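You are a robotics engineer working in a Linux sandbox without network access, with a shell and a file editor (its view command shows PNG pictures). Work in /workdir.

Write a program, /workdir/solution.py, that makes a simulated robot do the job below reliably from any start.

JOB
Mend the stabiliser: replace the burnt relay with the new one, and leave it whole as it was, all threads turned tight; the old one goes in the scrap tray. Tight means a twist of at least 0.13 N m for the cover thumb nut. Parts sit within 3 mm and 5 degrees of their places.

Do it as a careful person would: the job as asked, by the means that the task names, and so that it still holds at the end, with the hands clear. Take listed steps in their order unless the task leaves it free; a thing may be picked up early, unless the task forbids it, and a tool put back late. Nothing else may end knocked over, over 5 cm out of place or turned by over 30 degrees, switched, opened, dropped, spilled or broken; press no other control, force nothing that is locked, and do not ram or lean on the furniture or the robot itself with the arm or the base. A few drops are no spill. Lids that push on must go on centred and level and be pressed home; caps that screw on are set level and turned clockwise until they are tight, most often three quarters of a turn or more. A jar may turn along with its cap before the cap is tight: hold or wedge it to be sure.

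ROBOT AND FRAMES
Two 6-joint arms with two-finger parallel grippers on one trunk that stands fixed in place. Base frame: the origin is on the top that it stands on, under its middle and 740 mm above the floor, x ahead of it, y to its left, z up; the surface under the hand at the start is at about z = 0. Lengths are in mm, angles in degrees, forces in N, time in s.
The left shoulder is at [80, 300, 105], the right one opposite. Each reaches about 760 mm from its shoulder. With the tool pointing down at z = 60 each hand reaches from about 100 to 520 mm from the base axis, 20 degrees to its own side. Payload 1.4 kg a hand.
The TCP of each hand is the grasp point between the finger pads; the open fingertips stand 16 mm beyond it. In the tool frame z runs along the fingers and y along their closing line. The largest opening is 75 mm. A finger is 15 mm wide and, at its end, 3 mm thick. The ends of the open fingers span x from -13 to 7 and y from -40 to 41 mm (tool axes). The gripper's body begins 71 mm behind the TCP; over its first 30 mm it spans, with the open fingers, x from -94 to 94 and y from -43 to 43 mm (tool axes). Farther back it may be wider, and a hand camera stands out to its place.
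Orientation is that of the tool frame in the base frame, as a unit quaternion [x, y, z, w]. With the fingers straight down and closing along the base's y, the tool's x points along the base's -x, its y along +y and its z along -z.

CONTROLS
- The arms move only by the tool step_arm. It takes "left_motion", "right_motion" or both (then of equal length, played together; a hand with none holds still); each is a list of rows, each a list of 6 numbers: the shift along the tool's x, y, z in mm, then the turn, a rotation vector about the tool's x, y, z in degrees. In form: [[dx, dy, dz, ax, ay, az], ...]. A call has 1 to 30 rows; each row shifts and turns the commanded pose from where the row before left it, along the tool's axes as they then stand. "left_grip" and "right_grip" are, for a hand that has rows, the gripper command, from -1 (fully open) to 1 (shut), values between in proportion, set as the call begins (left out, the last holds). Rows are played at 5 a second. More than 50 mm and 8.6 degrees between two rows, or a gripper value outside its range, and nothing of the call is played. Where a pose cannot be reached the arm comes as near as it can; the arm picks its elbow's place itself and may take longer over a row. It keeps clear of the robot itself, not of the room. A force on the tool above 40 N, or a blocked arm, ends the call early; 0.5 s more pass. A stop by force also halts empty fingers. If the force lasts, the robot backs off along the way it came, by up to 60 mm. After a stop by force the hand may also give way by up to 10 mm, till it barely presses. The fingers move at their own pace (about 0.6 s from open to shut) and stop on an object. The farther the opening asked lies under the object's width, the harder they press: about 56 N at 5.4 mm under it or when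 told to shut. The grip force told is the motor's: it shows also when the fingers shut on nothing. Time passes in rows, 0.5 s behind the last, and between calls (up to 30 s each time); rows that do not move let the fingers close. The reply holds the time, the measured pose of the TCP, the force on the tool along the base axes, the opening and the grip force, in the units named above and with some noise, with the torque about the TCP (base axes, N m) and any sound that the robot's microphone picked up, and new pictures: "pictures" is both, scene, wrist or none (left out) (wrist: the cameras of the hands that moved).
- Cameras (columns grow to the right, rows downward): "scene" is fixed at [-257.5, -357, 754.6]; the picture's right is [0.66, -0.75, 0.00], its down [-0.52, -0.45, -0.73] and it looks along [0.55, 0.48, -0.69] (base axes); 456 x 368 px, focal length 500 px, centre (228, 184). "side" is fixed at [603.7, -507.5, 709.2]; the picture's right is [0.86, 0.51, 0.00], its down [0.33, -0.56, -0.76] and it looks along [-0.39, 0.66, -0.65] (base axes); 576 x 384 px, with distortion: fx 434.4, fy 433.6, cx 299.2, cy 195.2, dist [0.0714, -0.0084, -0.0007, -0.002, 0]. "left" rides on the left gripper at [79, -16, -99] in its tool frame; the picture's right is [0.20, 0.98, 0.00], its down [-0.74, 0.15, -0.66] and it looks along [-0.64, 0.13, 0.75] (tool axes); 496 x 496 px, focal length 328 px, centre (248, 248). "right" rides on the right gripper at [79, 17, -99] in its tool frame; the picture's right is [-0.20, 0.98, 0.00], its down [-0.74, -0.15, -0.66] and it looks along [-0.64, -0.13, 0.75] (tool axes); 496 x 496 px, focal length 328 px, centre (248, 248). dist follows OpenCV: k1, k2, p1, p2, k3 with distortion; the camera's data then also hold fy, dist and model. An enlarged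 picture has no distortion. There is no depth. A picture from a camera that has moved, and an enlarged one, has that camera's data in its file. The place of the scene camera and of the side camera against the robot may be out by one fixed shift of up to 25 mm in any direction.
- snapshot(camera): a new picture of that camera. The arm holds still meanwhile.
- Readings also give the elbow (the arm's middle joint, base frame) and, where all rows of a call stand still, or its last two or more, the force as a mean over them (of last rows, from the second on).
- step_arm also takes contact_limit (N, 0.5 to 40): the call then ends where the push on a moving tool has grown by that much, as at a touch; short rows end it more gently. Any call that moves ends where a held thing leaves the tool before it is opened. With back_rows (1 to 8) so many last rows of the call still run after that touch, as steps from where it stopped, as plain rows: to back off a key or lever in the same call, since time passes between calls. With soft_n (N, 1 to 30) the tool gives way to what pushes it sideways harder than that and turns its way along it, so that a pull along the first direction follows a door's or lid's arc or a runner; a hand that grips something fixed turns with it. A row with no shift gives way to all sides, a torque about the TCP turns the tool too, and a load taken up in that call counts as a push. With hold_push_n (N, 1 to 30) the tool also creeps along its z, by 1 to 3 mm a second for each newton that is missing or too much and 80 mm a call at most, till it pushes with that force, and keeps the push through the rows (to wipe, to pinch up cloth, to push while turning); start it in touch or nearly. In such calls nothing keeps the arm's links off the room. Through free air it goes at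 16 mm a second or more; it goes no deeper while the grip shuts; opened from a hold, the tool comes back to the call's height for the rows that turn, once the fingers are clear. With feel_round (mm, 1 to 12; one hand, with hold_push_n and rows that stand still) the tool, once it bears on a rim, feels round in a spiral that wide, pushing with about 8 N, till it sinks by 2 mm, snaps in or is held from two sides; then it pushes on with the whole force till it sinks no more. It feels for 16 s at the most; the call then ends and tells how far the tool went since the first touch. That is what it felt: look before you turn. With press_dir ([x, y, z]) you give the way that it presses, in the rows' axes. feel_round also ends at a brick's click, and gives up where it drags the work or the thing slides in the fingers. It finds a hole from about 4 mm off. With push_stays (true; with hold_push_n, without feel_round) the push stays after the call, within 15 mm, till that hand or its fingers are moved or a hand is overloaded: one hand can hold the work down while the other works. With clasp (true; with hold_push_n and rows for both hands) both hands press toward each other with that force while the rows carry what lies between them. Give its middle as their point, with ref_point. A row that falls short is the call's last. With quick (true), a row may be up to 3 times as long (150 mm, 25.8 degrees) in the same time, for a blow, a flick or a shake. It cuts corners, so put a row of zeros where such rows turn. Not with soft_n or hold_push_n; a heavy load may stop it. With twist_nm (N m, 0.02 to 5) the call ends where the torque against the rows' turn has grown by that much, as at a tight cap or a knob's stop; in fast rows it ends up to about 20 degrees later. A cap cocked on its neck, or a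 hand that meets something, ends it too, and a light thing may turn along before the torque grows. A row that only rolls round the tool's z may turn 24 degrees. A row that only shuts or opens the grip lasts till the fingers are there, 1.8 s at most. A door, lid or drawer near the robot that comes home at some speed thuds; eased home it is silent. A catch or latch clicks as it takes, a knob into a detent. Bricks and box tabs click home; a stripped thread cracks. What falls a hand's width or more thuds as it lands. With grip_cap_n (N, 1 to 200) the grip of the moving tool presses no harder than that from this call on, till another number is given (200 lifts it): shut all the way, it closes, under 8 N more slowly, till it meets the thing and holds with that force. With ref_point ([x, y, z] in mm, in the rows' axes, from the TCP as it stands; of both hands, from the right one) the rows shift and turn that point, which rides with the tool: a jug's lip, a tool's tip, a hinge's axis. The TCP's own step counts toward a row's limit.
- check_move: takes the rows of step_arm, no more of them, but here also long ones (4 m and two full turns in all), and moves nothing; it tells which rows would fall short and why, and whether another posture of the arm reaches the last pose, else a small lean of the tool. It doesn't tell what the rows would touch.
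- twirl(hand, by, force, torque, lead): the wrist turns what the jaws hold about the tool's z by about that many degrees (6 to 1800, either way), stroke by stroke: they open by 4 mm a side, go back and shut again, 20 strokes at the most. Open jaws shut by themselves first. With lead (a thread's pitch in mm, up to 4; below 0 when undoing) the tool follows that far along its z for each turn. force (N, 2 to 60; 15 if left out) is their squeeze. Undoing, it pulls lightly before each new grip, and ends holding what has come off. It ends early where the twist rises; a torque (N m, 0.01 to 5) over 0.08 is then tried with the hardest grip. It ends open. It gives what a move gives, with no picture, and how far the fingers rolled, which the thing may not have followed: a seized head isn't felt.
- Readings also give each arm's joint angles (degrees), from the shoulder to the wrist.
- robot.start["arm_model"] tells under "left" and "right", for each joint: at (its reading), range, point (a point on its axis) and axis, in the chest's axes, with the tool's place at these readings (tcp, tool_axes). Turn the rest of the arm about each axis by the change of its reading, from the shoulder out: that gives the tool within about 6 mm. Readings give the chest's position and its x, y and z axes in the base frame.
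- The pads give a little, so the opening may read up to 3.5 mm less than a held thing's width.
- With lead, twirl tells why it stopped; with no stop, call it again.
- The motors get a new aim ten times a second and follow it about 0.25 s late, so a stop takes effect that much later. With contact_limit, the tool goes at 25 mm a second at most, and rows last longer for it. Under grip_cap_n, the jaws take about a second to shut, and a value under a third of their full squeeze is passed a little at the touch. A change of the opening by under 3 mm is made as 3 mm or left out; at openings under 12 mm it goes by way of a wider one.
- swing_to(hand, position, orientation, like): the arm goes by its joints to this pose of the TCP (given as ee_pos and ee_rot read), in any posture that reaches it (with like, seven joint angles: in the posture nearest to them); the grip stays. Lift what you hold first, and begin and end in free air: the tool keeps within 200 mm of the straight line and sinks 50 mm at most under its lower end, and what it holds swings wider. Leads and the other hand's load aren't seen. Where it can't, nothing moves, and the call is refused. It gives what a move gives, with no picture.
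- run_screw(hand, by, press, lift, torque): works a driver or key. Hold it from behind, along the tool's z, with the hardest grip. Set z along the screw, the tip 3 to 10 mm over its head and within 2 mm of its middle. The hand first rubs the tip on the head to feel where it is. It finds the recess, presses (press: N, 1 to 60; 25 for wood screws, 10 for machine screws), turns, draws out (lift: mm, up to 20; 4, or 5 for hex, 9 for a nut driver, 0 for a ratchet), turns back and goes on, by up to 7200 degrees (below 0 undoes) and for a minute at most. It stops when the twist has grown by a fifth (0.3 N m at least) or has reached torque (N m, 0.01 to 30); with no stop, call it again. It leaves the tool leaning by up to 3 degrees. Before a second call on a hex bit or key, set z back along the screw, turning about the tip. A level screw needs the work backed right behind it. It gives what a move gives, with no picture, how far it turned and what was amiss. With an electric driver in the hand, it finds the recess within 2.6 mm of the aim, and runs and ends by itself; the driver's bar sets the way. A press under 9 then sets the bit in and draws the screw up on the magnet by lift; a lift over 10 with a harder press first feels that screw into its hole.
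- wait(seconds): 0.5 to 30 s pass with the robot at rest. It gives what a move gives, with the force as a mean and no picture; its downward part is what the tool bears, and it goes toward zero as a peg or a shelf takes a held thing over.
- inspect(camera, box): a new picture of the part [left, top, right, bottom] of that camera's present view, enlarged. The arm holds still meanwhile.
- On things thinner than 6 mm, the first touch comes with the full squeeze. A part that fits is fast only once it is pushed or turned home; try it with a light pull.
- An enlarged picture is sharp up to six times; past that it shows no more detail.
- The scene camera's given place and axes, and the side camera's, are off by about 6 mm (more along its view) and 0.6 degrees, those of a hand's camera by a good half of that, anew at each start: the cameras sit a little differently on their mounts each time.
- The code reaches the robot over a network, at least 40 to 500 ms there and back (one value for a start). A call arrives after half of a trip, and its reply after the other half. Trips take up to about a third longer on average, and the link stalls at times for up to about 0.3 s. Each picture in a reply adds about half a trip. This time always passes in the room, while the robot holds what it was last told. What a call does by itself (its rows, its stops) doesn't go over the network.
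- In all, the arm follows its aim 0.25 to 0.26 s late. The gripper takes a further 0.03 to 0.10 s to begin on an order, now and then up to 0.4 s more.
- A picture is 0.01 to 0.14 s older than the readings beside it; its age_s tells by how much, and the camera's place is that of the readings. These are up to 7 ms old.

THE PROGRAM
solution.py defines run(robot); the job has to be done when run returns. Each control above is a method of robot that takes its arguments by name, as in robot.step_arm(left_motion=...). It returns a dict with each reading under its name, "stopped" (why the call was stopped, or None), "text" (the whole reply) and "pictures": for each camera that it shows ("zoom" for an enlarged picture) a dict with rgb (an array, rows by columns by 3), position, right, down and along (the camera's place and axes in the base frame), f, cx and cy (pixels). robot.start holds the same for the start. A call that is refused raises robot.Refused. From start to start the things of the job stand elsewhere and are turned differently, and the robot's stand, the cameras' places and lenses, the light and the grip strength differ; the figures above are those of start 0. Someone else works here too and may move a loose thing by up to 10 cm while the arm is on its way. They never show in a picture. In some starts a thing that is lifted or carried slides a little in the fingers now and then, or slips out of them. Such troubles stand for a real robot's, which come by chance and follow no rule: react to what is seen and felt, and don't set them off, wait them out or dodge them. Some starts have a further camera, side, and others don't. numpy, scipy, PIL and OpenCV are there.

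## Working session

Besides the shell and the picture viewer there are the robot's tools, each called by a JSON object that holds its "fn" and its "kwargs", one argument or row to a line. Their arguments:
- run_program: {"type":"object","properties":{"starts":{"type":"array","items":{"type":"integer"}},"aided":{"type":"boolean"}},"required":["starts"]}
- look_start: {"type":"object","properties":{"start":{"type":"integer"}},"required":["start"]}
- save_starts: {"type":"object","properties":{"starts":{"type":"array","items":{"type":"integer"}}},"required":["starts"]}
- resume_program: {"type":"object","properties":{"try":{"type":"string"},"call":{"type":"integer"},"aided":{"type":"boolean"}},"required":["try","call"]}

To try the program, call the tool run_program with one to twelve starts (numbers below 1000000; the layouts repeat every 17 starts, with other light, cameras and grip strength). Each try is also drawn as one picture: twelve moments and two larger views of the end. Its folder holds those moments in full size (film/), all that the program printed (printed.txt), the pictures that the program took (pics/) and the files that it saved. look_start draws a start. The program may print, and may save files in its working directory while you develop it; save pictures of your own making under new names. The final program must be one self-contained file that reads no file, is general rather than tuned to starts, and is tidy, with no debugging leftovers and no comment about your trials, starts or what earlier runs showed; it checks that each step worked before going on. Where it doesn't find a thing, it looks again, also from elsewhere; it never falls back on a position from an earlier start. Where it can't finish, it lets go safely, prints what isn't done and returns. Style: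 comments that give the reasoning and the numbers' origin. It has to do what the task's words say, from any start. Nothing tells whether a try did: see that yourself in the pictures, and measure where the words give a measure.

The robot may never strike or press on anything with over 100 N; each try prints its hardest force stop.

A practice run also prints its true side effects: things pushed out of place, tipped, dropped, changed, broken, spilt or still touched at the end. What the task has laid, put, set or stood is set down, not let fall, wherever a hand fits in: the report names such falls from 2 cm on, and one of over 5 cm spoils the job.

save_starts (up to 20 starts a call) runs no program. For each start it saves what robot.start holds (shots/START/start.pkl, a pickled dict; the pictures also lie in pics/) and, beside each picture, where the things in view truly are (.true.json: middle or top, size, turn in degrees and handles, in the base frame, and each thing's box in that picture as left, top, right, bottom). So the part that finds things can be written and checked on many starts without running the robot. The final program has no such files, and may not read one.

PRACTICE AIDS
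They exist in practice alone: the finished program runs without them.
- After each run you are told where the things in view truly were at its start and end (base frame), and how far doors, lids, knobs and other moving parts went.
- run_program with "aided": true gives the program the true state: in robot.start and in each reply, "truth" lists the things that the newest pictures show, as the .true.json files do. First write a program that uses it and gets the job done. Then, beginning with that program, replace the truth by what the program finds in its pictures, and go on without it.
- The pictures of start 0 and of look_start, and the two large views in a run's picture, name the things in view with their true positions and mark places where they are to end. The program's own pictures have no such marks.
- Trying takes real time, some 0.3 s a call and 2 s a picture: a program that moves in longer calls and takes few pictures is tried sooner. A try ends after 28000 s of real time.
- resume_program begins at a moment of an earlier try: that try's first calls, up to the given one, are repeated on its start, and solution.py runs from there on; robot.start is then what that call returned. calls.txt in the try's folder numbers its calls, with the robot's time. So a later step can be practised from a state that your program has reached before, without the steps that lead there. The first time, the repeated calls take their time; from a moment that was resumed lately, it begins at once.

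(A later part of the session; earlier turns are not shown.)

```bash
cd /workdir && cat src/k_job.py
```

```text
# ----------------------------------------------------------------- the job

class Job(Hands):
    """Each step can be begun again after retreat(), whatever came of the attempt before."""

    # -- the thumb nuts

    def on_nut(self, arm, centre, roll):
        """The hand's pose on a nut. Far out, it leans a little so that joint 4 stays off its stop
        through a whole stroke; the joint gains 4 degrees from 3 of lean."""
        most = arm.solve(arm.facing(centre, 0, np.arange(-120, 121, 20)))[0][:, 3].max()
        return arm.facing(centre, 0.75 * max(most + 1.5 - arm.high[3], 0), roll)

    def nut_rolls(self, arm, name):
        """The widest range through which this hand can roll on the nut."""
        rolls = np.arange(-116, 117, 4.0)
        T = self.on_nut(arm, place(self.home(name)) + 20 * EZ, rolls)
        q, slack = arm.solve(T)
        free = (arm.gap(q, GRIPS[name][1], ("cover", "chassis", *NUTS, "arms")) > 8) & (slack > 0)
        runs, n = ndimage.label(free & (between(T[:, :3, 2], -EZ) < 6) & (abs(q[:, 5]) < arm.high[5] - 5))
        best = max((rolls[runs == k + 1] for k in range(n)), key=len, default=[0])
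        return best[0], best[-1]

    def nut_toll(self, arm, name):
        """What speaks against turning the nut with this hand: short strokes and a lean."""
        (low, high), centre = self.nut_rolls(arm, name), place(self.home(name)) + 20 * EZ
        lean = between(self.on_nut(arm, centre, 0)[:3, 2], -EZ)
        return (224 - high + low) / 40 + norm(centre - arm.base) / 200 + 2 * lean if high - low > 60 else np.inf

    def stroke(self, arm, name, centre, start, end, squeeze=200, **options):
        """Takes the nut anew with the hand rolled to start, and turns it to end. A plain roll by the
        readings would carry the fingers up to 8 mm off the stud, so it is made of true poses."""
        def rolls(a, b):
            return self.on_nut(arm, centre, np.linspace(a, b, int(abs(b - a) // 23.5) + 2))

        # The robot may cut a sweep short where the nut has held the wrist off its command.
        for _ in range(3):
            arm.sweep(rolls(arm.rolled(), start), GRIPS[name][1])
            if abs(arm.rolled() - start) < 30:
                break
        arm.move(self.on_nut(arm, centre, start), tol=1.2, tries=2)
        stopped = arm.sweep(rolls(start, end), 0, grip_cap_n=squeeze, **options)
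        if abs(arm.opening - GRIPS[name][0]) > 3:
            arm.rest(2, grip=GRIPS[name][1])
            self.confirm(arm, "cover")
            self.fitted.discard(name)
            raise Lost(name, "isn't on its stud")
        return stopped

    def undo(self, name):
        """The thread has a pitch of 1 mm and is about six turns long."""
        if name not in self.fitted:
            return self.clear_away(name)
        arm = min(self.arms, key=lambda arm: self.nut_toll(arm, name))
        if not np.isfinite(self.nut_toll(arm, name)):
            raise Stuck(f"no hand can turn the {name}")
        low, high = self.nut_rolls(arm, name)
        roll, centre = np.clip(0, low, high), place(self.home(name)) + 20 * EZ
        self.spare_a_place()
        self.park(self.other(arm))
        arm.go(arm.nearest(self.on_nut(arm, centre + 28 * EZ, roll)), grip=GRIPS[name][1])
        for height in (22, 0):
            centre = carry(self.confirm(arm, "cover", 2, 1), STUDS[NUTS.index(name)] + (COVER_TOP + 20) * EZ)
            arm.move(self.on_nut(arm, centre + height * EZ, roll), tries=2)
        for turns in np.arange(0, 9, (high - low) / 360):
            self.stroke(arm, name, centre + min(turns, 6) * EZ, high, low)
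            if turns > 4.5:
                # A nut that is still on its thread holds the hand back from a pull of 14 mm.
                before = arm.T
                arm.lean(14 * EZ)
                if arm.T[2, 3] > before[2, 3] + 4:
                    self.fitted.discard(name)
                    self.hold(arm, name, tool_pose(20 * EZ, 0))
                    self.lift(arm, 16)
                    return self.put_aside(arm)
                arm.lean(-14 * EZ)
        raise Stuck(f"the {name} doesn't come off")

    def clear_away(self, name):
        """Sets a thing on the table if it has fallen on something else."""
        if middle(name, self.room[name])[2] > size(name) + 10:
            self.put_aside(self.fetch(name, lambda arm, grasps: np.zeros(len(grasps))))

    def screw_on(self, name):
        if name in self.fitted:
            self.undo(name)
        straight = norm(place(GRASPS[name][0]) - 19 * EZ, axis=1) < 0.5
        arm = self.fetch(name, lambda arm, _: np.where(straight, self.nut_toll(arm, name), np.inf))
        low, high = self.nut_rolls(arm, name)
        seat = pose(STUDS[NUTS.index(name)] + COVER_TOP * EZ)
        held = arm.facing(place(self.home(name)), 0, np.clip(-40, low, high)) @ inv(arm.grasp)
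        goal = self.insert(arm, "cover", seat @ spin(z=heading((inv(self.room["cover"]) @ held)[:3, 0])))
        self.fitted.add(name)
        self.let_go(arm)
        centre, turns, friction = place(goal) + 20 * EZ, 0.0, []
        arm.move(self.on_nut(arm, centre + 5 * EZ, arm.rolled()), tries=2)
        while True:
            if turns > 9:
                raise Stuck(f"the {name} doesn't take its thread")
            # A grip of 30 N slips at 0.1 to 0.3 N m, which spares the thread if the stop comes late.
            stopped = self.stroke(arm, name, centre + max(4 - turns, 0) * EZ, low, high, 30, twist_nm=0.12)
            turns += max(arm.rolled() - low, 60) / 360
            if not stopped:
                friction.append(arm.torque[2])
            elif turns > 3 and self.tighten(arm, name, centre, np.clip(-60, low, high), np.median(friction)):
                break
        arm.rest(2, grip=GRIPS[name][1])
        self.lift(arm, 30)
        seat = self.confirm(arm, "cover") @ seat
        fit = self.fit(self.close_up(arm, name, seat, 3), name, seat, [0.5, 0.5, 3, 1, 1, 0])
        if fit.merit > 0.5 and fit.T[2, 3] > seat[2, 3] + 2:
            raise Stuck(f"the {name} is tight before it is down")

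    def tighten(self, arm, name, centre, roll, friction):
        """Twists by 0.21 N m more than the free nut took, which is 1.6 times what is asked. The
        steps get so short that the wrist's spring can't overshoot that by much."""
        self.stroke(arm, name, centre, roll, roll)
        for _ in range(25):
            missing = friction + 0.21 - arm.torque[2]
            if missing < 0:
                return True
            arm.lean((0, 0, 0), -np.clip(1 + missing / 0.07, 0, 4) * EZ)
        return False

    # -- the cover

    def cover_toll(self, arm, grasps):
        """The cover catches on the studs unless it stays level all the way up."""
        home = self.home("cover")
        level = arm.solve(shift(z=HEIGHTS["cover"][0]) @ home @ grasps)[1] > 3
        cost = self.costs(arm, "cover", home[None], grasps)[0] + (between(grasps[:, :3, 2], -EZ) / 45) ** 2
        return np.where(level, cost, np.inf)

    def cover_rests(self, arm, grasps):
        """Places on the table, and what speaks against taking the cover off to each in each grasp."""
        places, cramped = self.rests("cover", 50)
        return places, self.costs(arm, "cover", places, grasps) + cramped[:, None] + self.cover_toll(arm, grasps)

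    def spare_a_place(self):
        (places, left), (_, right) = (self.cover_rests(arm, GRASPS["cover"][0]) for arm in self.arms)
        if len(places):
            self.spared = place(places[np.minimum(left, right).min(1).argmin()]) * [1, 1, 0]

    def take_cover_off(self):
        """Where it fell on something, it is also moved to a free place."""
        T = self.room["cover"]
        if T[2, 2] < 0.999 or self.room.gap(carry_balls(T, balls_of([COVER_BOX], 25)), ("cover", "table")) < 0:
            self.put_aside(self.fetch("cover", lambda *hand: self.cover_rests(*hand)[1].min(0, initial=np.inf)))

    def look_inside(self):
        """Closed, the stabiliser looks the same from both sides; now it shows which is which.
        The new relay's key has to face as the burnt one's does."""
        camera, guesses = self.study("chassis"), self.room["chassis"] @ spin(z=np.array([0, 180]))
        view = self.close_up(camera, "chassis", guesses[0], 3)
        same, turned = (self.fit(view, "chassis", T, [2, 2, 0, 0, 0, 1]).merit for T in guesses)
        if turned > same + 0.04:
            self.places.update({name: spin(z=180) @ self.places[name] for name in ("cover", *NUTS)})
            self.put("chassis", guesses[1])
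        self.read_key("burnt relay")
        quarters = np.round(heading((inv(self.room["chassis"]) @ self.room["burnt relay"])[:3, 0]) / 90)
        self.places["new relay"] = self.places["burnt relay"] = SEAT @ spin(z=90 * quarters)

    def put_cover_on(self):
        self.take_cover_off()
        # The hand's camera won't see past the cover, so it has its look at the chassis first.
        self.study("chassis", self.next_move("cover", self.cover_toll)[0])
        arm = self.fetch("cover", self.cover_toll)
        goal = self.insert(arm, "chassis", self.places["cover"])
        self.fitted.add("cover")
        arm.lower(goal @ arm.grasp, -4, 5, 3)
        self.let_go(arm)
        self.lift(arm)
        self.study("cover", arm)

    # -- the relays

    def tray_costs(self, arm, grasps):
        """Poses that leave the burnt relay lying in the middle of the tray's floor, and what speaks
        against each in each grasp."""
        ways, falls, _ = layings("burnt relay")
        T = self.room["tray"] @ shift(z=4) @ spin(z=np.arange(0, 360, 15)[:, None]) @ stances("burnt relay")[0] @ ways
        T = T.reshape(-1, 4, 4)
        return T, self.costs(arm, "burnt relay", T, grasps) + np.tile(falls, 24)[:, None] / 8

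    def tray_pose(self, arm):
        poses, cost = self.tray_costs(arm, arm.grasp[None])
        if not np.isfinite(cost.min()):
            raise Stuck(f"the {arm.side} hand doesn't reach into the tray")
        return poses[cost.argmin()]

    def hold_down_pose(self, arm, leap):
        """Where the shut fingers can press on the transformer or on the bare strip before it, clear
        of the other arm's postures, so that the stabiliser stands the hardest pull. By itself it tips
        over its far end at 2.7 N m and over its back at 1.9 N m."""
        low = np.array([(2, 0, CORE_BOX[1][2], -70, 0, -110), (-52, -65, CHASSIS_BOX[1][2], -70, 0, -110)] * 4000)
        x, y, z, yaw, tilt, roll = (low + rng.uniform(0, 1, low.shape) * [12, 50, 0, 140, 65, 220]).T
        y[1::2] += rng.uniform(0, 50, 4000)
        tip = carry(self.room["chassis"], vector(x, y, z + 8))
        T = tool_pose(tip, heading(tip - arm.base) + yaw, tilt, roll) @ shift(z=-16)
        q = arm.solve(T)[0]
        force = np.minimum(0.85 * arm.strength(q), 24)
        stands = np.minimum((2700 + force * (96 - y)) / (96 - SOCKET[1]), (1900 + force * (64 - x)) / (64 - SOCKET[0]))
        cost = arm.cost(T, 0) + np.maximum(36 - stands, 0) / 3 + (tilt / 60) ** 2
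        order = np.argsort(cost)[:np.isfinite(cost).sum()]
        for free in np.array_split(order, 20):
            for read in (False, True):
                others = np.concatenate(self.other(arm).balls(leap, 40, read), -2).reshape(-1, 4)
                if len(free):
                    free = free[ball_gap(np.concatenate(arm.balls(q[free], 0, read), -2), others) > 22]
            if len(free):
                return cost[free[0]], T[free[0]], force[free[0]]
        return np.inf, None, None

    def socket_toll(self, arm, grasps):
        """A relay is pulled and pushed only in a deep grasp from near its top, by a strong arm."""
        seat, slant = self.home("new relay"), between(grasps[:, :3, 2], -EZ)
        firm = (slant < 42) & (norm(place(grasps) - 33 * EZ, axis=1) < 4.5)
        firm &= arm.solve(shift(z=HEIGHTS["new relay"][0] + 15) @ seat @ grasps)[1] > 0
        name = "burnt relay" if "burnt relay" in self.fitted else "new relay"
        weak = (36 - arm.strength(arm.solve(seat @ grasps)[0])) / 2
        return np.where(firm, self.costs(arm, name, seat[None], grasps)[0] + (slant / 35) ** 2 + weak, np.inf)

    def plan_pull(self):
        """The arm that pulls, its grasp, and the postures through which it leaps: when the relay
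        comes free, the arm springs up to its command."""
        seat, grasps, plans = self.home("burnt relay"), GRASPS["burnt relay"][0], []
        for arm in self.arms:
            cost = self.socket_toll(arm, grasps)
            for g in np.argsort(cost)[:min(5, np.isfinite(cost).sum())]:
                q = arm.solve(seat @ grasps[g])[0]
                leap = np.linspace(q, arm.wound(q, [0, 0, -arm.strength(q), 0, 0, 0]), 4)
                more = self.hold_down_pose(self.other(arm), leap)[0]
                more += min(self.tray_costs(arm, grasps[g, None])[1].min(), 12) / 2
                more += 3 * (arm.slack(leap[-1]) < 0) + 10 * (arm.gap(leap, 40, ("burnt relay", "arms")).min() < 2)
                plans.append((cost[g] + more, arm, grasps[g], leap))
        cost, *plan = min(plans, key=lambda plan: plan[0], default=(np.inf,))
        if not np.isfinite(cost):
            raise Stuck("no hand reaches the burnt relay")
        return plan

    def hold_down(self, arm, leap):
        """Presses the stabiliser down, and returns the force to keep up. Near the robot's own body
        a posture may be refused only under load; then the next best is tried."""
        for _ in range(4):
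            _, press, force = self.hold_down_pose(arm, leap)
            if press is None:
                break
            arm.go(arm.nearest(shift(z=25) @ press), grip=0)
            arm.move(shift(z=5) @ press, tries=2)
            arm.lower(press, -15, 3, 5)
            arm.keep_bearing(force, 6)
            if arm.force[2] > force - 5:
                return force
            arm.shun()
            arm.ease()
            self.lift(arm, 30)
        raise Stuck(f"the {arm.side} hand can't hold the stabiliser down")

    def pull(self):
        """The socket holds the relay with more than the 18 N that tip the stabiliser, so one hand
        holds that down while the other pulls."""
        if "burnt relay" not in self.fitted:
            return
        arm, grasp, leap = self.plan_pull()
        helper = self.other(arm)
        self.pick(arm, "burnt relay", grasp)
        force, start = self.hold_down(helper, leap), arm.T
        for n in range(24):
            helper.keep_bearing(force, 4)
            # The pull grows slowly, so that the leap is no larger than it has to be. At the most
            # that the arm may pull, it rocks the plug as well.
            arm.bear(-36, 7 if arm.force[2] > -10 else 2.5, 0.5 * bearing(90 * n) * (n > 14))
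            if arm.T[2, 3] - start[2, 3] > (14 if arm.force[2] > -10 else 20):
                break
        # If it is the whole stabiliser that has risen, the hand sinks back when the pull ends.
        arm.ease()
        risen = arm.T[2, 3] - start[2, 3]
        if risen < 13:
            raise Stuck("the burnt relay doesn't come out")
        self.fitted.discard("burnt relay")
        helper.ease()
        self.lift(helper, 30)
        arm.move(shift(z=max(risen, HEIGHTS["burnt relay"][0])) @ start, tries=1)
        self.park_both(helper)

    def scrap(self):
        arm = max(self.arms, key=lambda arm: bool(arm.held))
        if not arm.held or self.tray_costs(arm, arm.grasp[None])[1].min() > 15:
            self.empty_hands()
            arm = self.fetch("burnt relay", lambda *hand: self.tray_costs(*hand)[1].min(0))
        self.carry_over(arm, self.tray_pose(arm), 60)
        self.confirm(arm, "tray", 5, 5)
        self.set_down(arm, self.tray_pose(arm))
        self.check_tray(arm)

    def check_tray(self, first=None):
        """The burnt relay is dark where the tray is bright red, and covers a fifth of it."""
        tray = self.room["tray"]
        camera = self.visit(place(tray) + 30 * EZ, (170, 260), (60, 88), skip=("burnt relay",), first=first)
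        camera = camera or self.cameras[0]
        points = carry(self.confirm(camera, "tray", 5, 5), vector(*grid(range(-40, 41, 3), range(-50, 51, 3)), 21))
        view = self.close_up(camera, "tray", tray, 5)
        uv = view.project(points)
        red = view.colour(uv[view.shows(uv)])[:, 0]
        if (red < 0.5 * np.percentile(red, 75)).mean() < 0.1:
            raise Lost("burnt relay", "isn't in the tray")

    def plug(self):
        name = "new relay"
        if name in self.fitted:
            arm = min(self.arms, key=lambda arm: self.socket_toll(arm, GRASPS[name][0]).min())
            self.pick(arm, name, GRASPS[name][0][self.socket_toll(arm, GRASPS[name][0]).argmin()])
            goal = self.confirm(arm, "chassis") @ self.places[name]
        else:
            self.examine(name)
            arm = self.fetch(name, self.socket_toll)
            taken = place(arm.grasp)
            self.carry_over(arm, self.home(name), HEIGHTS[name][0])
            # After a slide of 15 mm, less than half of the pads' hold on the case is left.
            if norm(place(arm.grasp) - taken) > 15:
                raise Stuck("the new relay has slid too far in the fingers to be pressed home")
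            goal = self.insert(arm, "chassis", self.places[name])
            self.fitted.add(name)
        arm.sounds.clear()
        for _ in range(14):
            if arm.bear(44, 4) or "snap" in arm.sounds:
                break
        arm.ease()
        if "snap" not in arm.sounds:
            self.check_hold(arm)
            height = (arm.T @ inv(arm.grasp))[2, 3] - goal[2, 3]
            if height > HEIGHTS[name][2]:
                # It stands on the socket rather than in it, and would topple if it were let go.
                self.fitted.discard(name)
            if height > 1.2:
                raise Stuck("the new relay doesn't snap home")
        self.let_go(arm)
        self.lift(arm)
        self.confirm(arm, name, 1, 1)

    # -- the whole

    def steps(self):
        return [("survey the table", self.survey), ("find the parts", self.find_parts),
                *((f"undo the {nut}", lambda nut=nut: self.undo(nut)) for nut in NUTS),
                ("take the cover off", self.take_cover_off), ("look inside", self.look_inside),
                ("pull the burnt relay", self.pull), ("put it in the scrap tray", self.scrap),
                ("plug the new relay in", self.plug), ("put the cover on", self.put_cover_on),
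                *((f"tighten the {nut}", lambda nut=nut: self.screw_on(nut)) for nut in NUTS),
                ("clear the hands", self.retreat)]

    def recover(self):
        for arm in self.arms:
            arm.shun()
        self.retreat()
        for name in sorted(self.lost):
            self.find_again(name)
            self.lost.remove(name)
        # The burnt relay can go on to the tray; anything else is taken anew.
        if "burnt relay" in self.room:
            self.empty_hands()

    def attempt(self, step, tries=6):
        """Whether the step could be done. Whatever stops it, the hands draw back, look for what
        is lost and begin anew."""
        for k in range(tries):
            try:
                if k:
                    self.recover()
                step()
                return True
            except Exception as trouble:
                print(f"Trouble: {trouble}.")
                if isinstance(trouble, Lost) and self.surveyed:
                    self.lost.add(trouble.name)
        return False

    def give_up(self):
        """Sets down what the hands hold; where they find no place for it, on what is under them."""
        self.lost.clear()
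        if not self.attempt(lambda: (self.retreat(), self.empty_hands(), self.retreat()), 2):
            for arm in self.arms:
                if arm.held:
                    self.attempt(lambda: (arm.lower(shift(z=-400) @ arm.T, 0, 4, 400), self.let_go(arm)), 1)
            self.attempt(self.retreat, 1)


def run(robot):
    job = Job(robot)
    steps = job.steps()
    for k, (_, step) in enumerate(steps):
        if not job.attempt(step):
            job.give_up()
            print("Not done:", ", ".join(words for words, _ in steps[k:]) + ".")
            return
    print("Done.")
```

```bash
cd /workdir && cat src/f_arm.py
```

```text
# -------------------------------------------------------------------- arms

rng = np.random.default_rng(0)
# For each thing: the jaws' reading when they hold it, and their opening beside it.
GRIPS = {"cover": (13.8, 38), "first nut": (19.7, 38), "second nut": (19.7, 38),
         "new relay": (34.3, 50), "burnt relay": (34.3, 50)}
# An arm's base is solid up to 62 mm over the whole of its thin plate.
BASE_BOXES = ((-34, -106, 0), (42, 106, 62)), ((-54, -30, 0), (60, 30, 155)), ((-32, -54, 0), (36, 54, 155))
# The joints follow their command like springs of so many N m a radian.
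STIFFNESS = np.array([80, 80, 80, 10, 10, 10])


class Arm(Chain):
    """One arm. self.T is where its fingers truly are: the reading, corrected for the joints' zero
    errors, which calibrate() finds from pictures, and for their sag."""

    def __init__(self, robot, side, room, body):
        start = robot.start
        super().__init__(start, side)
        self.robot, self.side, self.room = robot, side, room
        room.arms.append(self)
        self.mirror = 1 if side == "left" else -1
        self.set_errors(np.zeros(11))
        self.doubt = (8.0, 2.5)
        self.sounds, self.balked, self.mishaps = [], False, np.zeros((0, 6))
        self.body = body
        body.put(side, pose(self.base), BASE_BOXES)
        self.empty()
        self.note(start)
        self.whole = start["pictures"][side]
        self.mount = self.given_mount = inv(self.read) @ View(self.whole).T
        shoulder, elbow, knuckle = self.points[1:4]
        # The forearm sets out from 60 mm above the elbow; the motor of joint 5 juts out in front.
        knee = elbow + 60 * turn(-76.2 * self.axes[2]) @ unit(knuckle - elbow)
        motor = self.wrist + 55 * unit(np.cross(self.wrist - knuckle, self.axes[3]))
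        self.bulk = ((1, beads(shoulder + 0.3 * (elbow - shoulder), elbow, 38, 44, 5)),
                     (2, beads(knee, knuckle, 42, 38, 6)), (3, beads(self.wrist, motor, 40, 38, 2)))

    def empty(self):
        self.held, self.grasp, self.load = None, None, np.zeros((0, 4))

    def shun(self):
        """Notes that something went wrong in this posture, so that another is chosen if there is one."""
        self.mishaps = np.vstack([self.mishaps, self.q])

    # -- kinematics

    def levers(self, q, point=(0, 0, 0)):
        """For each joint, how a point in the tool's axes shifts (in m) and turns when the joint
        turns by a radian. That is also the joint's share in a force and a torque at the point."""
        links = np.stack(self.links(q), -3)
        points, axes = (np.einsum("...jab,jb->...ja", links[..., :3, :3], v) for v in (self.points, self.axes))
        way = carry(links[..., 5:, :, :] @ self.tool, point) - points - place(links)
        return np.concatenate([np.cross(axes, way) / 1000, axes], -1)

    def sag(self, q):
        """The gears yield to the hand's weight: degrees for each metre of its lever on a joint."""
        return self.levers(q, (-44, 0, -110))[..., 2] * [0, -1.8, 0, -4.4, -7.7, 0]

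    def wound(self, q, wrench):
        """The command under which the arm holds the posture q against a force and a torque."""
        return q - np.degrees(self.levers(q) @ wrench / STIFFNESS)

    def strength(self, q):
        """The most that the hand can push up or down with. The command may lead it by about
        90 mm, and a force of 40 N would stop it."""
        return np.minimum(0.09 / (self.levers(q)[..., 2] ** 2 / STIFFNESS).sum(-1), 36)

    def set_errors(self, errors):
        """Six zero errors, then a shift and a tilt of the whole arm. The readings have been made to
        agree with the fingers' place in the start posture, and with their pitch under its sag."""
        self.errors, self.zero = errors, errors[:6]
        home = self.forward(self.home + self.zero + self.sag(self.home))
        self.stand = pose(place(self.tool)) @ screw(np.r_[errors[6:], 0] - [0, 0, 0, 0, 0.83, 0]) @ pose(-place(home))

    def true_pose(self, q):
        return self.stand @ self.forward(q + self.zero + self.sag(q))

    def solve(self, T):
        """The joint readings that put the fingers at T, and how many degrees the joints have left
        there: below 0 where T is out of reach."""
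        q, short = self.backward(inv(self.stand) @ T)
        q = q - self.zero - self.sag(q - self.zero)
        return q, np.where(short > 0, -short, self.slack(q))

    def nearest(self, T):
        """Like solve, but where joint 4 would pass its stop the hand leans outward instead."""
        for _ in range(6):
            q = self.solve(T)[0]
            lean = np.maximum(q[..., 3] - (self.high[3] - 1.5), 0)
            if lean.max() < 0.05:
                break
            T = pose(place(T), turn(-0.75 * lean[..., None] * bearing(self.signs[0] * q[..., 0] + 90)) @ T[..., :3, :3])
        return np.clip(q, self.low + 1, self.high - 1)

    def facing(self, p, tilt=0.0, roll=0.0):
        """The pose at p with the fingers tipped away from this arm's base."""
        return tool_pose(p, heading(p - self.base), tilt, roll)

    # -- clearance

    def hand(self, opening):
        fingers = [finger_points(FINGER_BALLS, finger, opening, self.mirror) for finger in (-1, 1)]
        return np.vstack(fingers + [HAND_BALLS * [1, self.mirror, 1, 1]])

    def balls(self, q, opening=None, read=False):
        """Upper arm, forearm, wrist, hand and load; with an opening, the hand is taken to be empty.
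        With read, they are where the robot believes them to be, which may be 30 mm off."""
        links = self.links(q) if read else [self.stand @ link for link in self.links(q + self.zero + self.sag(q))]
        front = (self.hand(self.opening), self.load) if opening is None else (self.hand(opening), self.load[:0])
        return [carry_balls(links[j], balls) for j, balls in self.bulk] + [
            carry_balls(links[5] @ self.tool, balls) for balls in front]

    def bulk_now(self):
        return self.balls(self.q)

    def parking(self, yaw=18.0, tilt=22.0):
        return self.solve(self.facing(self.base + 190 * bearing(self.mirror * yaw) + 230 * EZ, tilt))[0]

    def partner(self, skip, read=False):
        """The other arm's balls. Plans skip "arms": they count on it being parked by then."""
        other = self.room.arms[self is self.room.arms[0]]
        return other.balls(other.parking(), 75, read) if "arms" in skip else other.balls(other.q, None, read)

    def own_gap(self, q, opening=None, skip=()):
        """How near the robot believes the hand to be to its body and to the other hand. It refuses
        to go on somewhere between 12 and -15 mm, for its shapes differ from these."""
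        hand = carry_balls(self.forward(q), self.hand(self.opening if opening is None else opening))
        return np.minimum(self.body.gap(hand, ("table",)), ball_gap(hand, self.partner(skip, True)[3]) - 5)

    def gap(self, q, opening=None, skip=()):
        """How near the arm and its load come to the things, to the other arm and to the arm itself.
        The links' shapes are known only roughly, so they count as 12 mm nearer."""
        upper, fore, wrist, hand, load = self.balls(q, opening)
        front = np.concatenate([hand, load], -2)
        links = np.minimum(self.room.gap(np.concatenate([fore, wrist], -2), skip),
                           self.room.gap(upper, (*skip, self.side)))
        arms = ball_gap(np.concatenate([upper, fore, wrist, front], -2), np.vstack(self.partner(skip))) - 10
        return np.min([self.room.gap(front, skip), self.body.gap(front, ("table",)), ball_gap(front, upper),
                       links - 12, arms, self.own_gap(q, opening, skip)], 0)

    def cost(self, T, opening, skip=()):
        """What speaks against working at the poses T and coming down to them from 40 mm above:
        infinite where that can't be done, else the larger the nearer to end stops and things."""
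        q, slack = self.solve(T)
        cost, skip = np.full(len(T), np.inf), (*skip, "arms")
        ok = np.flatnonzero(slack > 6)
        for part in np.array_split(ok, len(ok) // 2000 + 1):
            gap = self.gap(q[part], opening, skip) if len(part) else np.zeros(0)
            part, gap = part[gap > 1], gap[gap > 1]
            if len(part):
                above = shift(z=40) @ T[part]
                high = self.nearest(above)
                fine = norm(place(self.true_pose(high)) - place(above), axis=-1) < 3
                fine &= self.gap(high, opening, skip) > 1
                near = np.maximum(18 - self.own_gap(q[part], opening, skip), 0) / 2
                again = 8 * np.exp(-(norm(q[part, None] - self.mishaps, axis=-1) / 30) ** 2).sum(-1)
                cost[part] = np.where(fine, 6 / slack[part] + 2 / gap + near + again, np.inf)
        return cost

    def free(self, a, b, margin):
        """Whether the joints can go straight from a to b. Beside an obstacle the margin starts at
        what is there and grows with the distance."""
        way = np.linspace(a, b, int(np.clip(abs(b - a).max() / 2.5, 4, 50)) + 1)
        gap, points = self.gap(way), place(self.forward(way))
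        run = np.cumsum(norm(np.diff(points, axis=0, prepend=points[:1]), axis=-1), 0)
        need = np.minimum(gap[0] + 0.15 * run, gap[-1] + 0.15 * (run[-1] - run)) - 1.5
        return (gap >= np.minimum(need, margin)).all(0)

    def branches(self, ways, reach, turning, margin):
        """Some of these ways, each made longer by a free move. Most of them draw the hand up and in."""
        n, ways = 60, [ways[k] for k in rng.integers(len(ways), size=60)]
        q = np.array([way[-1] for way in ways])
        step = spin(z=self.signs[0] * q[:, 0]) @ pose(reach * rng.uniform([-110, -50, -10], [40, 50, 170], (n, 3)))
        via = self.nearest(pose(place(step)) @ self.true_pose(q))
        via[::2] += rng.normal(size=(n // 2, 6)) * [12 * reach, 0, 0, turning, turning, 1.5 * turning]
        good = np.flatnonzero((self.gap(via) > np.minimum(self.gap(q) + 3, margin)) & (self.slack(via) > 0))
        good = good[self.free(q[good], via[good], margin)] if len(good) else good
        return [np.vstack([ways[k], via[k]]) for k in good]

    def route(self, goal):
        """Postures that lead to the goal. If the direct way isn't free, ways branch out from both
        ends until two can be joined. They keep 14 mm off everything, or else 7 mm."""
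        def length(pair):
            return norm(np.diff(np.vstack([pair[0], pair[1][::-1]]), axis=0) * [1, 1, 1, 0.6, 0.6, 0.3], axis=1).sum()

        for margin in (14.0, 7.0):
            trees = [self.q[None]], [goal[None]]
            for reach, turning in (0.4, 0), (1, 0), (1, 8), (0.4, 15), (2, 25), (0.7, 15), (1, 25), (2, 40), (1, 15):
                pairs = sorted(((a, b) for a in trees[0][-70:] for b in trees[1][-70:]), key=length)
                for a, b in pairs[:10] + pairs[10::max(1, len(pairs) // 25)]:
                    if self.free(a[-1], b[-1], margin):
                        return np.vstack([a[1:], b[::-1]])
                for tree in trees:
                    tree += self.branches(tree, reach, turning, margin)
        raise Stuck(f"the {self.side} arm found no free way")

    # -- readings

    def note(self, reply):
        key = self.side + "_"
        self.read = pose(reply[key + "ee_pos"], Rotation.from_quat(reply[key + "ee_rot"]).as_matrix())
        self.q = np.array(reply[key + "joint angles"])[self.joints]
        self.force, self.torque = np.array(reply[key + "force"]), np.array(reply[key + "wrist_torque"])
        self.opening = reply[key + "opening"]

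    def error(self):
        return self.true_pose(self.q) @ inv(self.forward(self.q))

    @property
    def T(self):
        return self.error() @ self.read

    # -- pictures

    def view_of(self, picture):
        view = View(picture)
        view.camera, view.q, view.read = self, self.q, view.T @ inv(self.given_mount)
        view.tool = self.error() @ view.read
        view.T = view.tool @ self.mount
        hulls = [finger_points(hull, finger, self.opening, self.mirror) for finger in (-1, 1) for hull in FINGER_HULLS]
        for hull in hulls + [corners(*RAIL_BOX)]:
            view.hide(carry(view.tool, hull))
        return view

    def look(self, at=None, radius=30.0):
        """A picture from the hand's camera; with at, an enlarged one of the ball around it."""
        if at is None:
            return self.view_of(self.robot.snapshot(camera=self.side)["pictures"][self.side])
        box = zoom_box(self.whole, carry(inv(self.T @ self.mount), at), radius)
        return self.view_of(self.robot.inspect(camera=self.side, box=box)["pictures"]["zoom"])

    def viewpoints(self, target, distance, elevation, azimuth=(-180, 180), skip=()):
        """Free postures with the target in plain sight, nearest first. It shows above the
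        picture's middle, for the fingers fill much of the lower half."""
        far, up, around, roll = rng.uniform(*np.array([distance, elevation, azimuth, (-180, 180)]).T, (6000, 4)).T
        ray = unit([0, -0.35, 1])
        straighten = pose(R=turn(unit(np.cross(ray, EZ)) * between(ray, EZ)))
        cameras = tool_pose(target, around + 180, 90 - up, roll) @ shift(z=-far) @ straighten
        q, slack = self.solve(cameras @ inv(self.mount))
        order = np.argsort(norm((q - self.q) * [1, 1, 1, 1, 1, 0.6], axis=1))
        order = order[slack[order] > 3][:400]
        q, sight = q[order], np.linspace(target, place(cameras[order]), 25, axis=1)[:, 2:]
        sight = np.concatenate([sight, np.full(sight.shape[:-1] + (1,), 2.0)], -1)
        good = (self.gap(q) > 20) & (self.room.gap(sight, (*skip, "table")) > 0)
        return q[good & (ball_gap(sight, np.vstack(self.partner(skip))) > 0)]

    def find_mount(self):
        """The camera sits up to 10 mm off its given place; the fingers' outlines tell how far."""
        view = self.look()
        view.hidden[:] = 0
        fit = fit_edges([view], lambda eye: finger_shape(self.opening, self.mirror), view.tool,
                        [4, 4, 4, 0.35, 0.35, 0.35])
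        if fit.quality > 0.7:
            self.mount = inv(fit.T) @ view.T
        return fit.quality > 0.7

    # -- motion

    def play(self, rows, grip=None, **options):
        options[self.side + "_motion"] = np.round(rows, 3).tolist()
        if grip is not None:
            options[self.side + "_grip"] = float(np.clip(1 - grip / 37.5, -1, 1))
        reply = self.robot.step_arm(**options)
        for arm in self.room.arms:
            arm.note(reply)
        self.sounds.append(reply.get("heard") or "")
        if self.held and self.opening < GRIPS[self.held][0] - 5:
            name, T = self.held, self.T @ inv(self.grasp)
            self.empty()
            self.room.put(name, T)
            raise Lost(name, "slipped out of the fingers")
        self.balked = "would meet the robot's body" in reply["text"] or "leant on" in reply["text"]
        return reply["stopped"]

    def rest(self, rows=2, grip=None, **options):
        return self.play(np.zeros((rows, 6)), grip, **options)

    def trace(self, postures, start=None):
        """Plays the steps between these joint readings; tells why it stopped, if it did."""
        poses = self.forward(np.asarray(postures))
        poses = poses if start is None else np.concatenate([start[None], poses])
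        rows = unscrew(inv(poses[:-1]) @ poses[1:])
        # A row may shift by 50 mm and turn by 8.6 degrees; a longer one is played in parts.
        parts = 1 + (norm(rows.reshape(-1, 2, 3), axis=2) // [49, 8.5]).max(1).astype(int)
        rows = np.repeat(rows / parts[:, None], parts, 0)
        for i in range(0, len(rows), 30):
            stopped = self.play(rows[i:i + 30])
            if stopped:
                return stopped
        return None

    def follow(self, postures):
        """Like trace, but from the reading, which makes up for what the hand lags. The commanded
        pose is turned against the reading by up to 2 degrees, or 5 mm in 150 mm; so a longer way
        is cut into legs."""
        way = np.vstack([place(self.read), place(self.forward(np.asarray(postures)))])
        legs = min(len(postures), 1 + int(norm(np.diff(way, axis=0), axis=1).sum() // 150))
        for leg in np.array_split(postures, legs):
            stopped = self.trace(leg, self.read)
            if stopped:
                return stopped
        return None

    def straight(self, T, mm=20.0):
        """Joint readings along the straight way to T, at most mm and 6 degrees apart."""
        start = self.T
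        way, twist = place(T) - place(start), rotvec(inv(start) @ T)
        n = int(np.ceil(max(norm(way) / mm, norm(twist) / 6, 1e-3)))
        k = np.arange(1, n + 1)[:, None] / n
        postures = self.nearest(pose(place(start) + k * way, start[:3, :3] @ turn(k * twist)))
        if abs(np.diff(postures, axis=0, prepend=self.q[None])).max() > 45:
            raise Stuck(f"the {self.side} arm can't go straight past a joint's stop")
        return postures

    def move(self, T, tol=1.5, tries=4, mm=20.0):
        """Goes straight to T. The joints' friction leaves the hand a few mm short, so the rest is
        sent again until the readings are within tol (mm, and half as many degrees)."""
        for _ in range(tries):
            postures = self.straight(T, mm)
            stopped = self.follow(postures)
            if stopped:
                return stopped
            miss = unscrew(inv(self.read) @ self.forward(postures[-1]))
            if norm(miss[:3]) < tol and norm(miss[3:]) < max(tol / 2, 0.6):
                break
        return None

    def rolled(self):
        """The roll of the downward hand, as facing() counts it."""
        return wrap(heading(place(self.T) - self.base) + 180 - heading(self.T[:3, 0]))

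    def sweep(self, poses, grip, **options):
        """Gives the jaws time to do as told, and then plays the steps between these poses as quick
        rows, which may turn by 25 degrees."""
        way = self.forward(self.nearest(poses))
        rows = [np.zeros(6)] * 2 + list(unscrew(inv(way[:-1]) @ way[1:]))
        return self.play(rows, grip, quick=True, **options)

    def lean(self, way, twist=(0, 0, 0)):
        """Puts the commanded pose further on (base axes) while the hand is held up by something."""
        row = (np.array([way, twist], float) @ self.read[:3, :3]).ravel() / 2
        return self.play([row, row, np.zeros(6), np.zeros(6)])

    def bear(self, force, most=8.0, twist=(0, 0, 0)):
        """One step towards bearing straight down with that force, or pulling up if it is below 0.
        Each joint's spring is wound up by its share, so the soft wrist doesn't tip over. Half of
        any side load is taken off with it, which would make a fingertip slide or a plug jam."""
        felt = np.r_[self.force, self.torque]
        change = 0.5 * (np.r_[0, 0, 0, twist] - felt)
        change[2] = np.clip(force - felt[2], -most, most)
        return self.trace([self.wound(self.q, felt)] + [self.wound(self.q, felt + change)] * 3)

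    def keep_bearing(self, force, steps):
        """Makes up for what the push lacks of that force, beyond the 2.5 N that friction blurs."""
        for _ in range(steps):
            if self.force[2] < force - 2.5:
                self.bear(force)

    def ease(self):
        """Takes a push or pull off, as far as it can be told from friction and a load's weight."""
        for _ in range(6):
            if not -12 < self.force[2] < 6:
                self.bear(0, 12)

    def lower(self, T, until, force, touch=0.0):
        """Sinks towards the pose T and returns the height above it at which the hand ends: under
        until, or where it has come to bear with that force. Steps of 3 mm, always downward, keep
        the joints sliding, so that the hand also steers sideways to within half a millimetre.
        The force is judged by the way that the hand falls behind, which friction doesn't falsify;
        higher than touch, the hand may still be crossing the dead band of its joints."""
        lead, height = 0.0, self.T[2, 3] - T[2, 3]
        while height > until and lead < (2 * force if height < touch + 4 else 30):
            self.follow(self.straight(shift(z=height - 3) @ T))
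            if self.balked:
                raise Stuck(f"something is in the way of the {self.side} arm")
            sunk, height = height - self.T[2, 3] + T[2, 3], self.T[2, 3] - T[2, 3]
            lead = 0.0 if sunk > 2 else lead + 3 - max(sunk, 0)
        if lead > 6:
            # Or the hand would leap down when the jaws open.
            self.lean((lead - 4) * EZ)
        return height

    def go(self, goal, pace=1.0, grip=None):
        """Goes to the joint readings goal through free air, and comes to rest there."""
        if grip is not None and abs(grip - self.opening) > 3:
            self.rest(1, grip)
        postures = [self.q]
        for q in self.route(goal):
            way = self.forward(np.linspace(postures[-1], q, 20))
            run = norm(unscrew(inv(way[:-1]) @ way[1:]).reshape(-1, 2, 3), axis=2).sum(0)
            n = int(np.ceil(max(run[0] / 32, run[1] / 6.5, abs(q - postures[-1]).max() / 6, 1) / pace))
            postures += list(np.linspace(postures[-1], q, n + 1)[1:])
        stopped = self.follow(postures[1:] + [goal] * 2)
        if stopped:
            raise Stuck(f"the {self.side} arm was stopped on its way: {stopped}")
        if abs(self.q - goal).max() > 12:
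            raise Stuck(f"the {self.side} arm didn't get where it was sent")


class Camera:
    """A fixed camera; error is the correction of its given place."""

    def __init__(self, robot, name):
        self.robot, self.name, self.whole = robot, name, robot.start["pictures"][name]
        self.error, self.doubt = np.eye(4), (14.0, 0.6)

    def look(self, at=None, radius=None):
        if at is None:
            view = View(self.robot.snapshot(camera=self.name)["pictures"][self.name])
        else:
            box = zoom_box(self.whole, carry(inv(self.error @ View(self.whole).T), at), radius)
            view = View(self.robot.inspect(camera=self.name, box=box)["pictures"]["zoom"])
        view.T, view.camera = self.error @ view.T, self
        return view


def zoom_box(picture, Xc, radius):
    """The box around a ball at Xc (camera axes), kept inside the picture and under 6 times."""
    h, w = picture["rgb"].shape[:2]
    half = np.clip(picture["f"] * radius / max(Xc[2], 1), min(h, w) / 12, min(h, w) / 2)
    u, v = Xc[:2] / max(Xc[2], 1) * picture["f"] + [picture["cx"], picture["cy"]]
    u, v = np.clip(u, half, w - half), np.clip(v, half, h - half)
    return [int(u - half), int(v - half), int(u + half), int(v + half)]


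def seen_from(view, T, mm, degrees, own=(0, 0, 0, 0, 0, 0)):
    """The uncertainty of a thing's pose T: that of the camera that shows it, and its own, which is
    given along and about the base's axes."""
    A, B = np.eye(6), np.kron(np.eye(2), T[:3, :3].T)
    A[:3, 3:] = np.cross(carry(inv(T), place(view.T)), np.eye(3)).T * np.pi / 180
    return A @ np.diag(np.repeat([mm, degrees], 3) ** 2.0) @ A.T + B @ np.diag(np.square(own, dtype=float)) @ B.T


def calibrate(sights, guess):
    """Finds the arms' errors and the stabiliser's pose on the table from sights of it: (arm, view,
    fit). Returns that pose and, for each sight, how many standard deviations it is off."""
    arms = list(dict.fromkeys(arm for arm, _, _ in sights))
    # Play in the gears leaves about 0.4 mm and 0.12 degrees that no fixed error explains.
    weights = inv(np.linalg.cholesky([fit.cov + seen_from(view, fit.T, 0.4, 0.12) for _, view, fit in sights]))
    seen = np.array([inv(fit.T) @ view.T @ inv(view.read @ arm.mount) @ arm.forward(view.q)
                     for arm, view, fit in sights])
    owner, q = np.array([arms.index(arm) for arm, _, _ in sights]), np.array([view.q for _, view, _ in sights])

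    def located(x):
        return guess @ screw(np.r_[x[0], x[1], 0, 0, 0, x[2]])

    def misses(x):
        tools = np.zeros(seen.shape)
        for k, arm in enumerate(arms):
            arm.set_errors(x[3 + 11 * k:14 + 11 * k])
            tools[owner == k] = arm.true_pose(q[owner == k])
        return np.einsum("nab,nb->na", weights, unscrew(seen @ inv(tools) @ located(x)))

    # The errors' usual sizes: half a degree at the big joints, 1 to 3 degrees at the wrist.
    spread = np.r_[30, 30, 10, np.tile([0.5, 0.5, 0.5, 2, 1.5, 2.5, 1.2, 1.2, 1.2, 0.25, 0.4], len(arms))]
    x = least_squares(lambda x: np.r_[misses(x).ravel(), x / spread],
                      np.r_[0, 0, 0, np.concatenate([arm.errors for arm in arms])], loss="soft_l1", f_scale=2).x
    return located(x), np.sqrt((misses(x) ** 2).mean(1))
```

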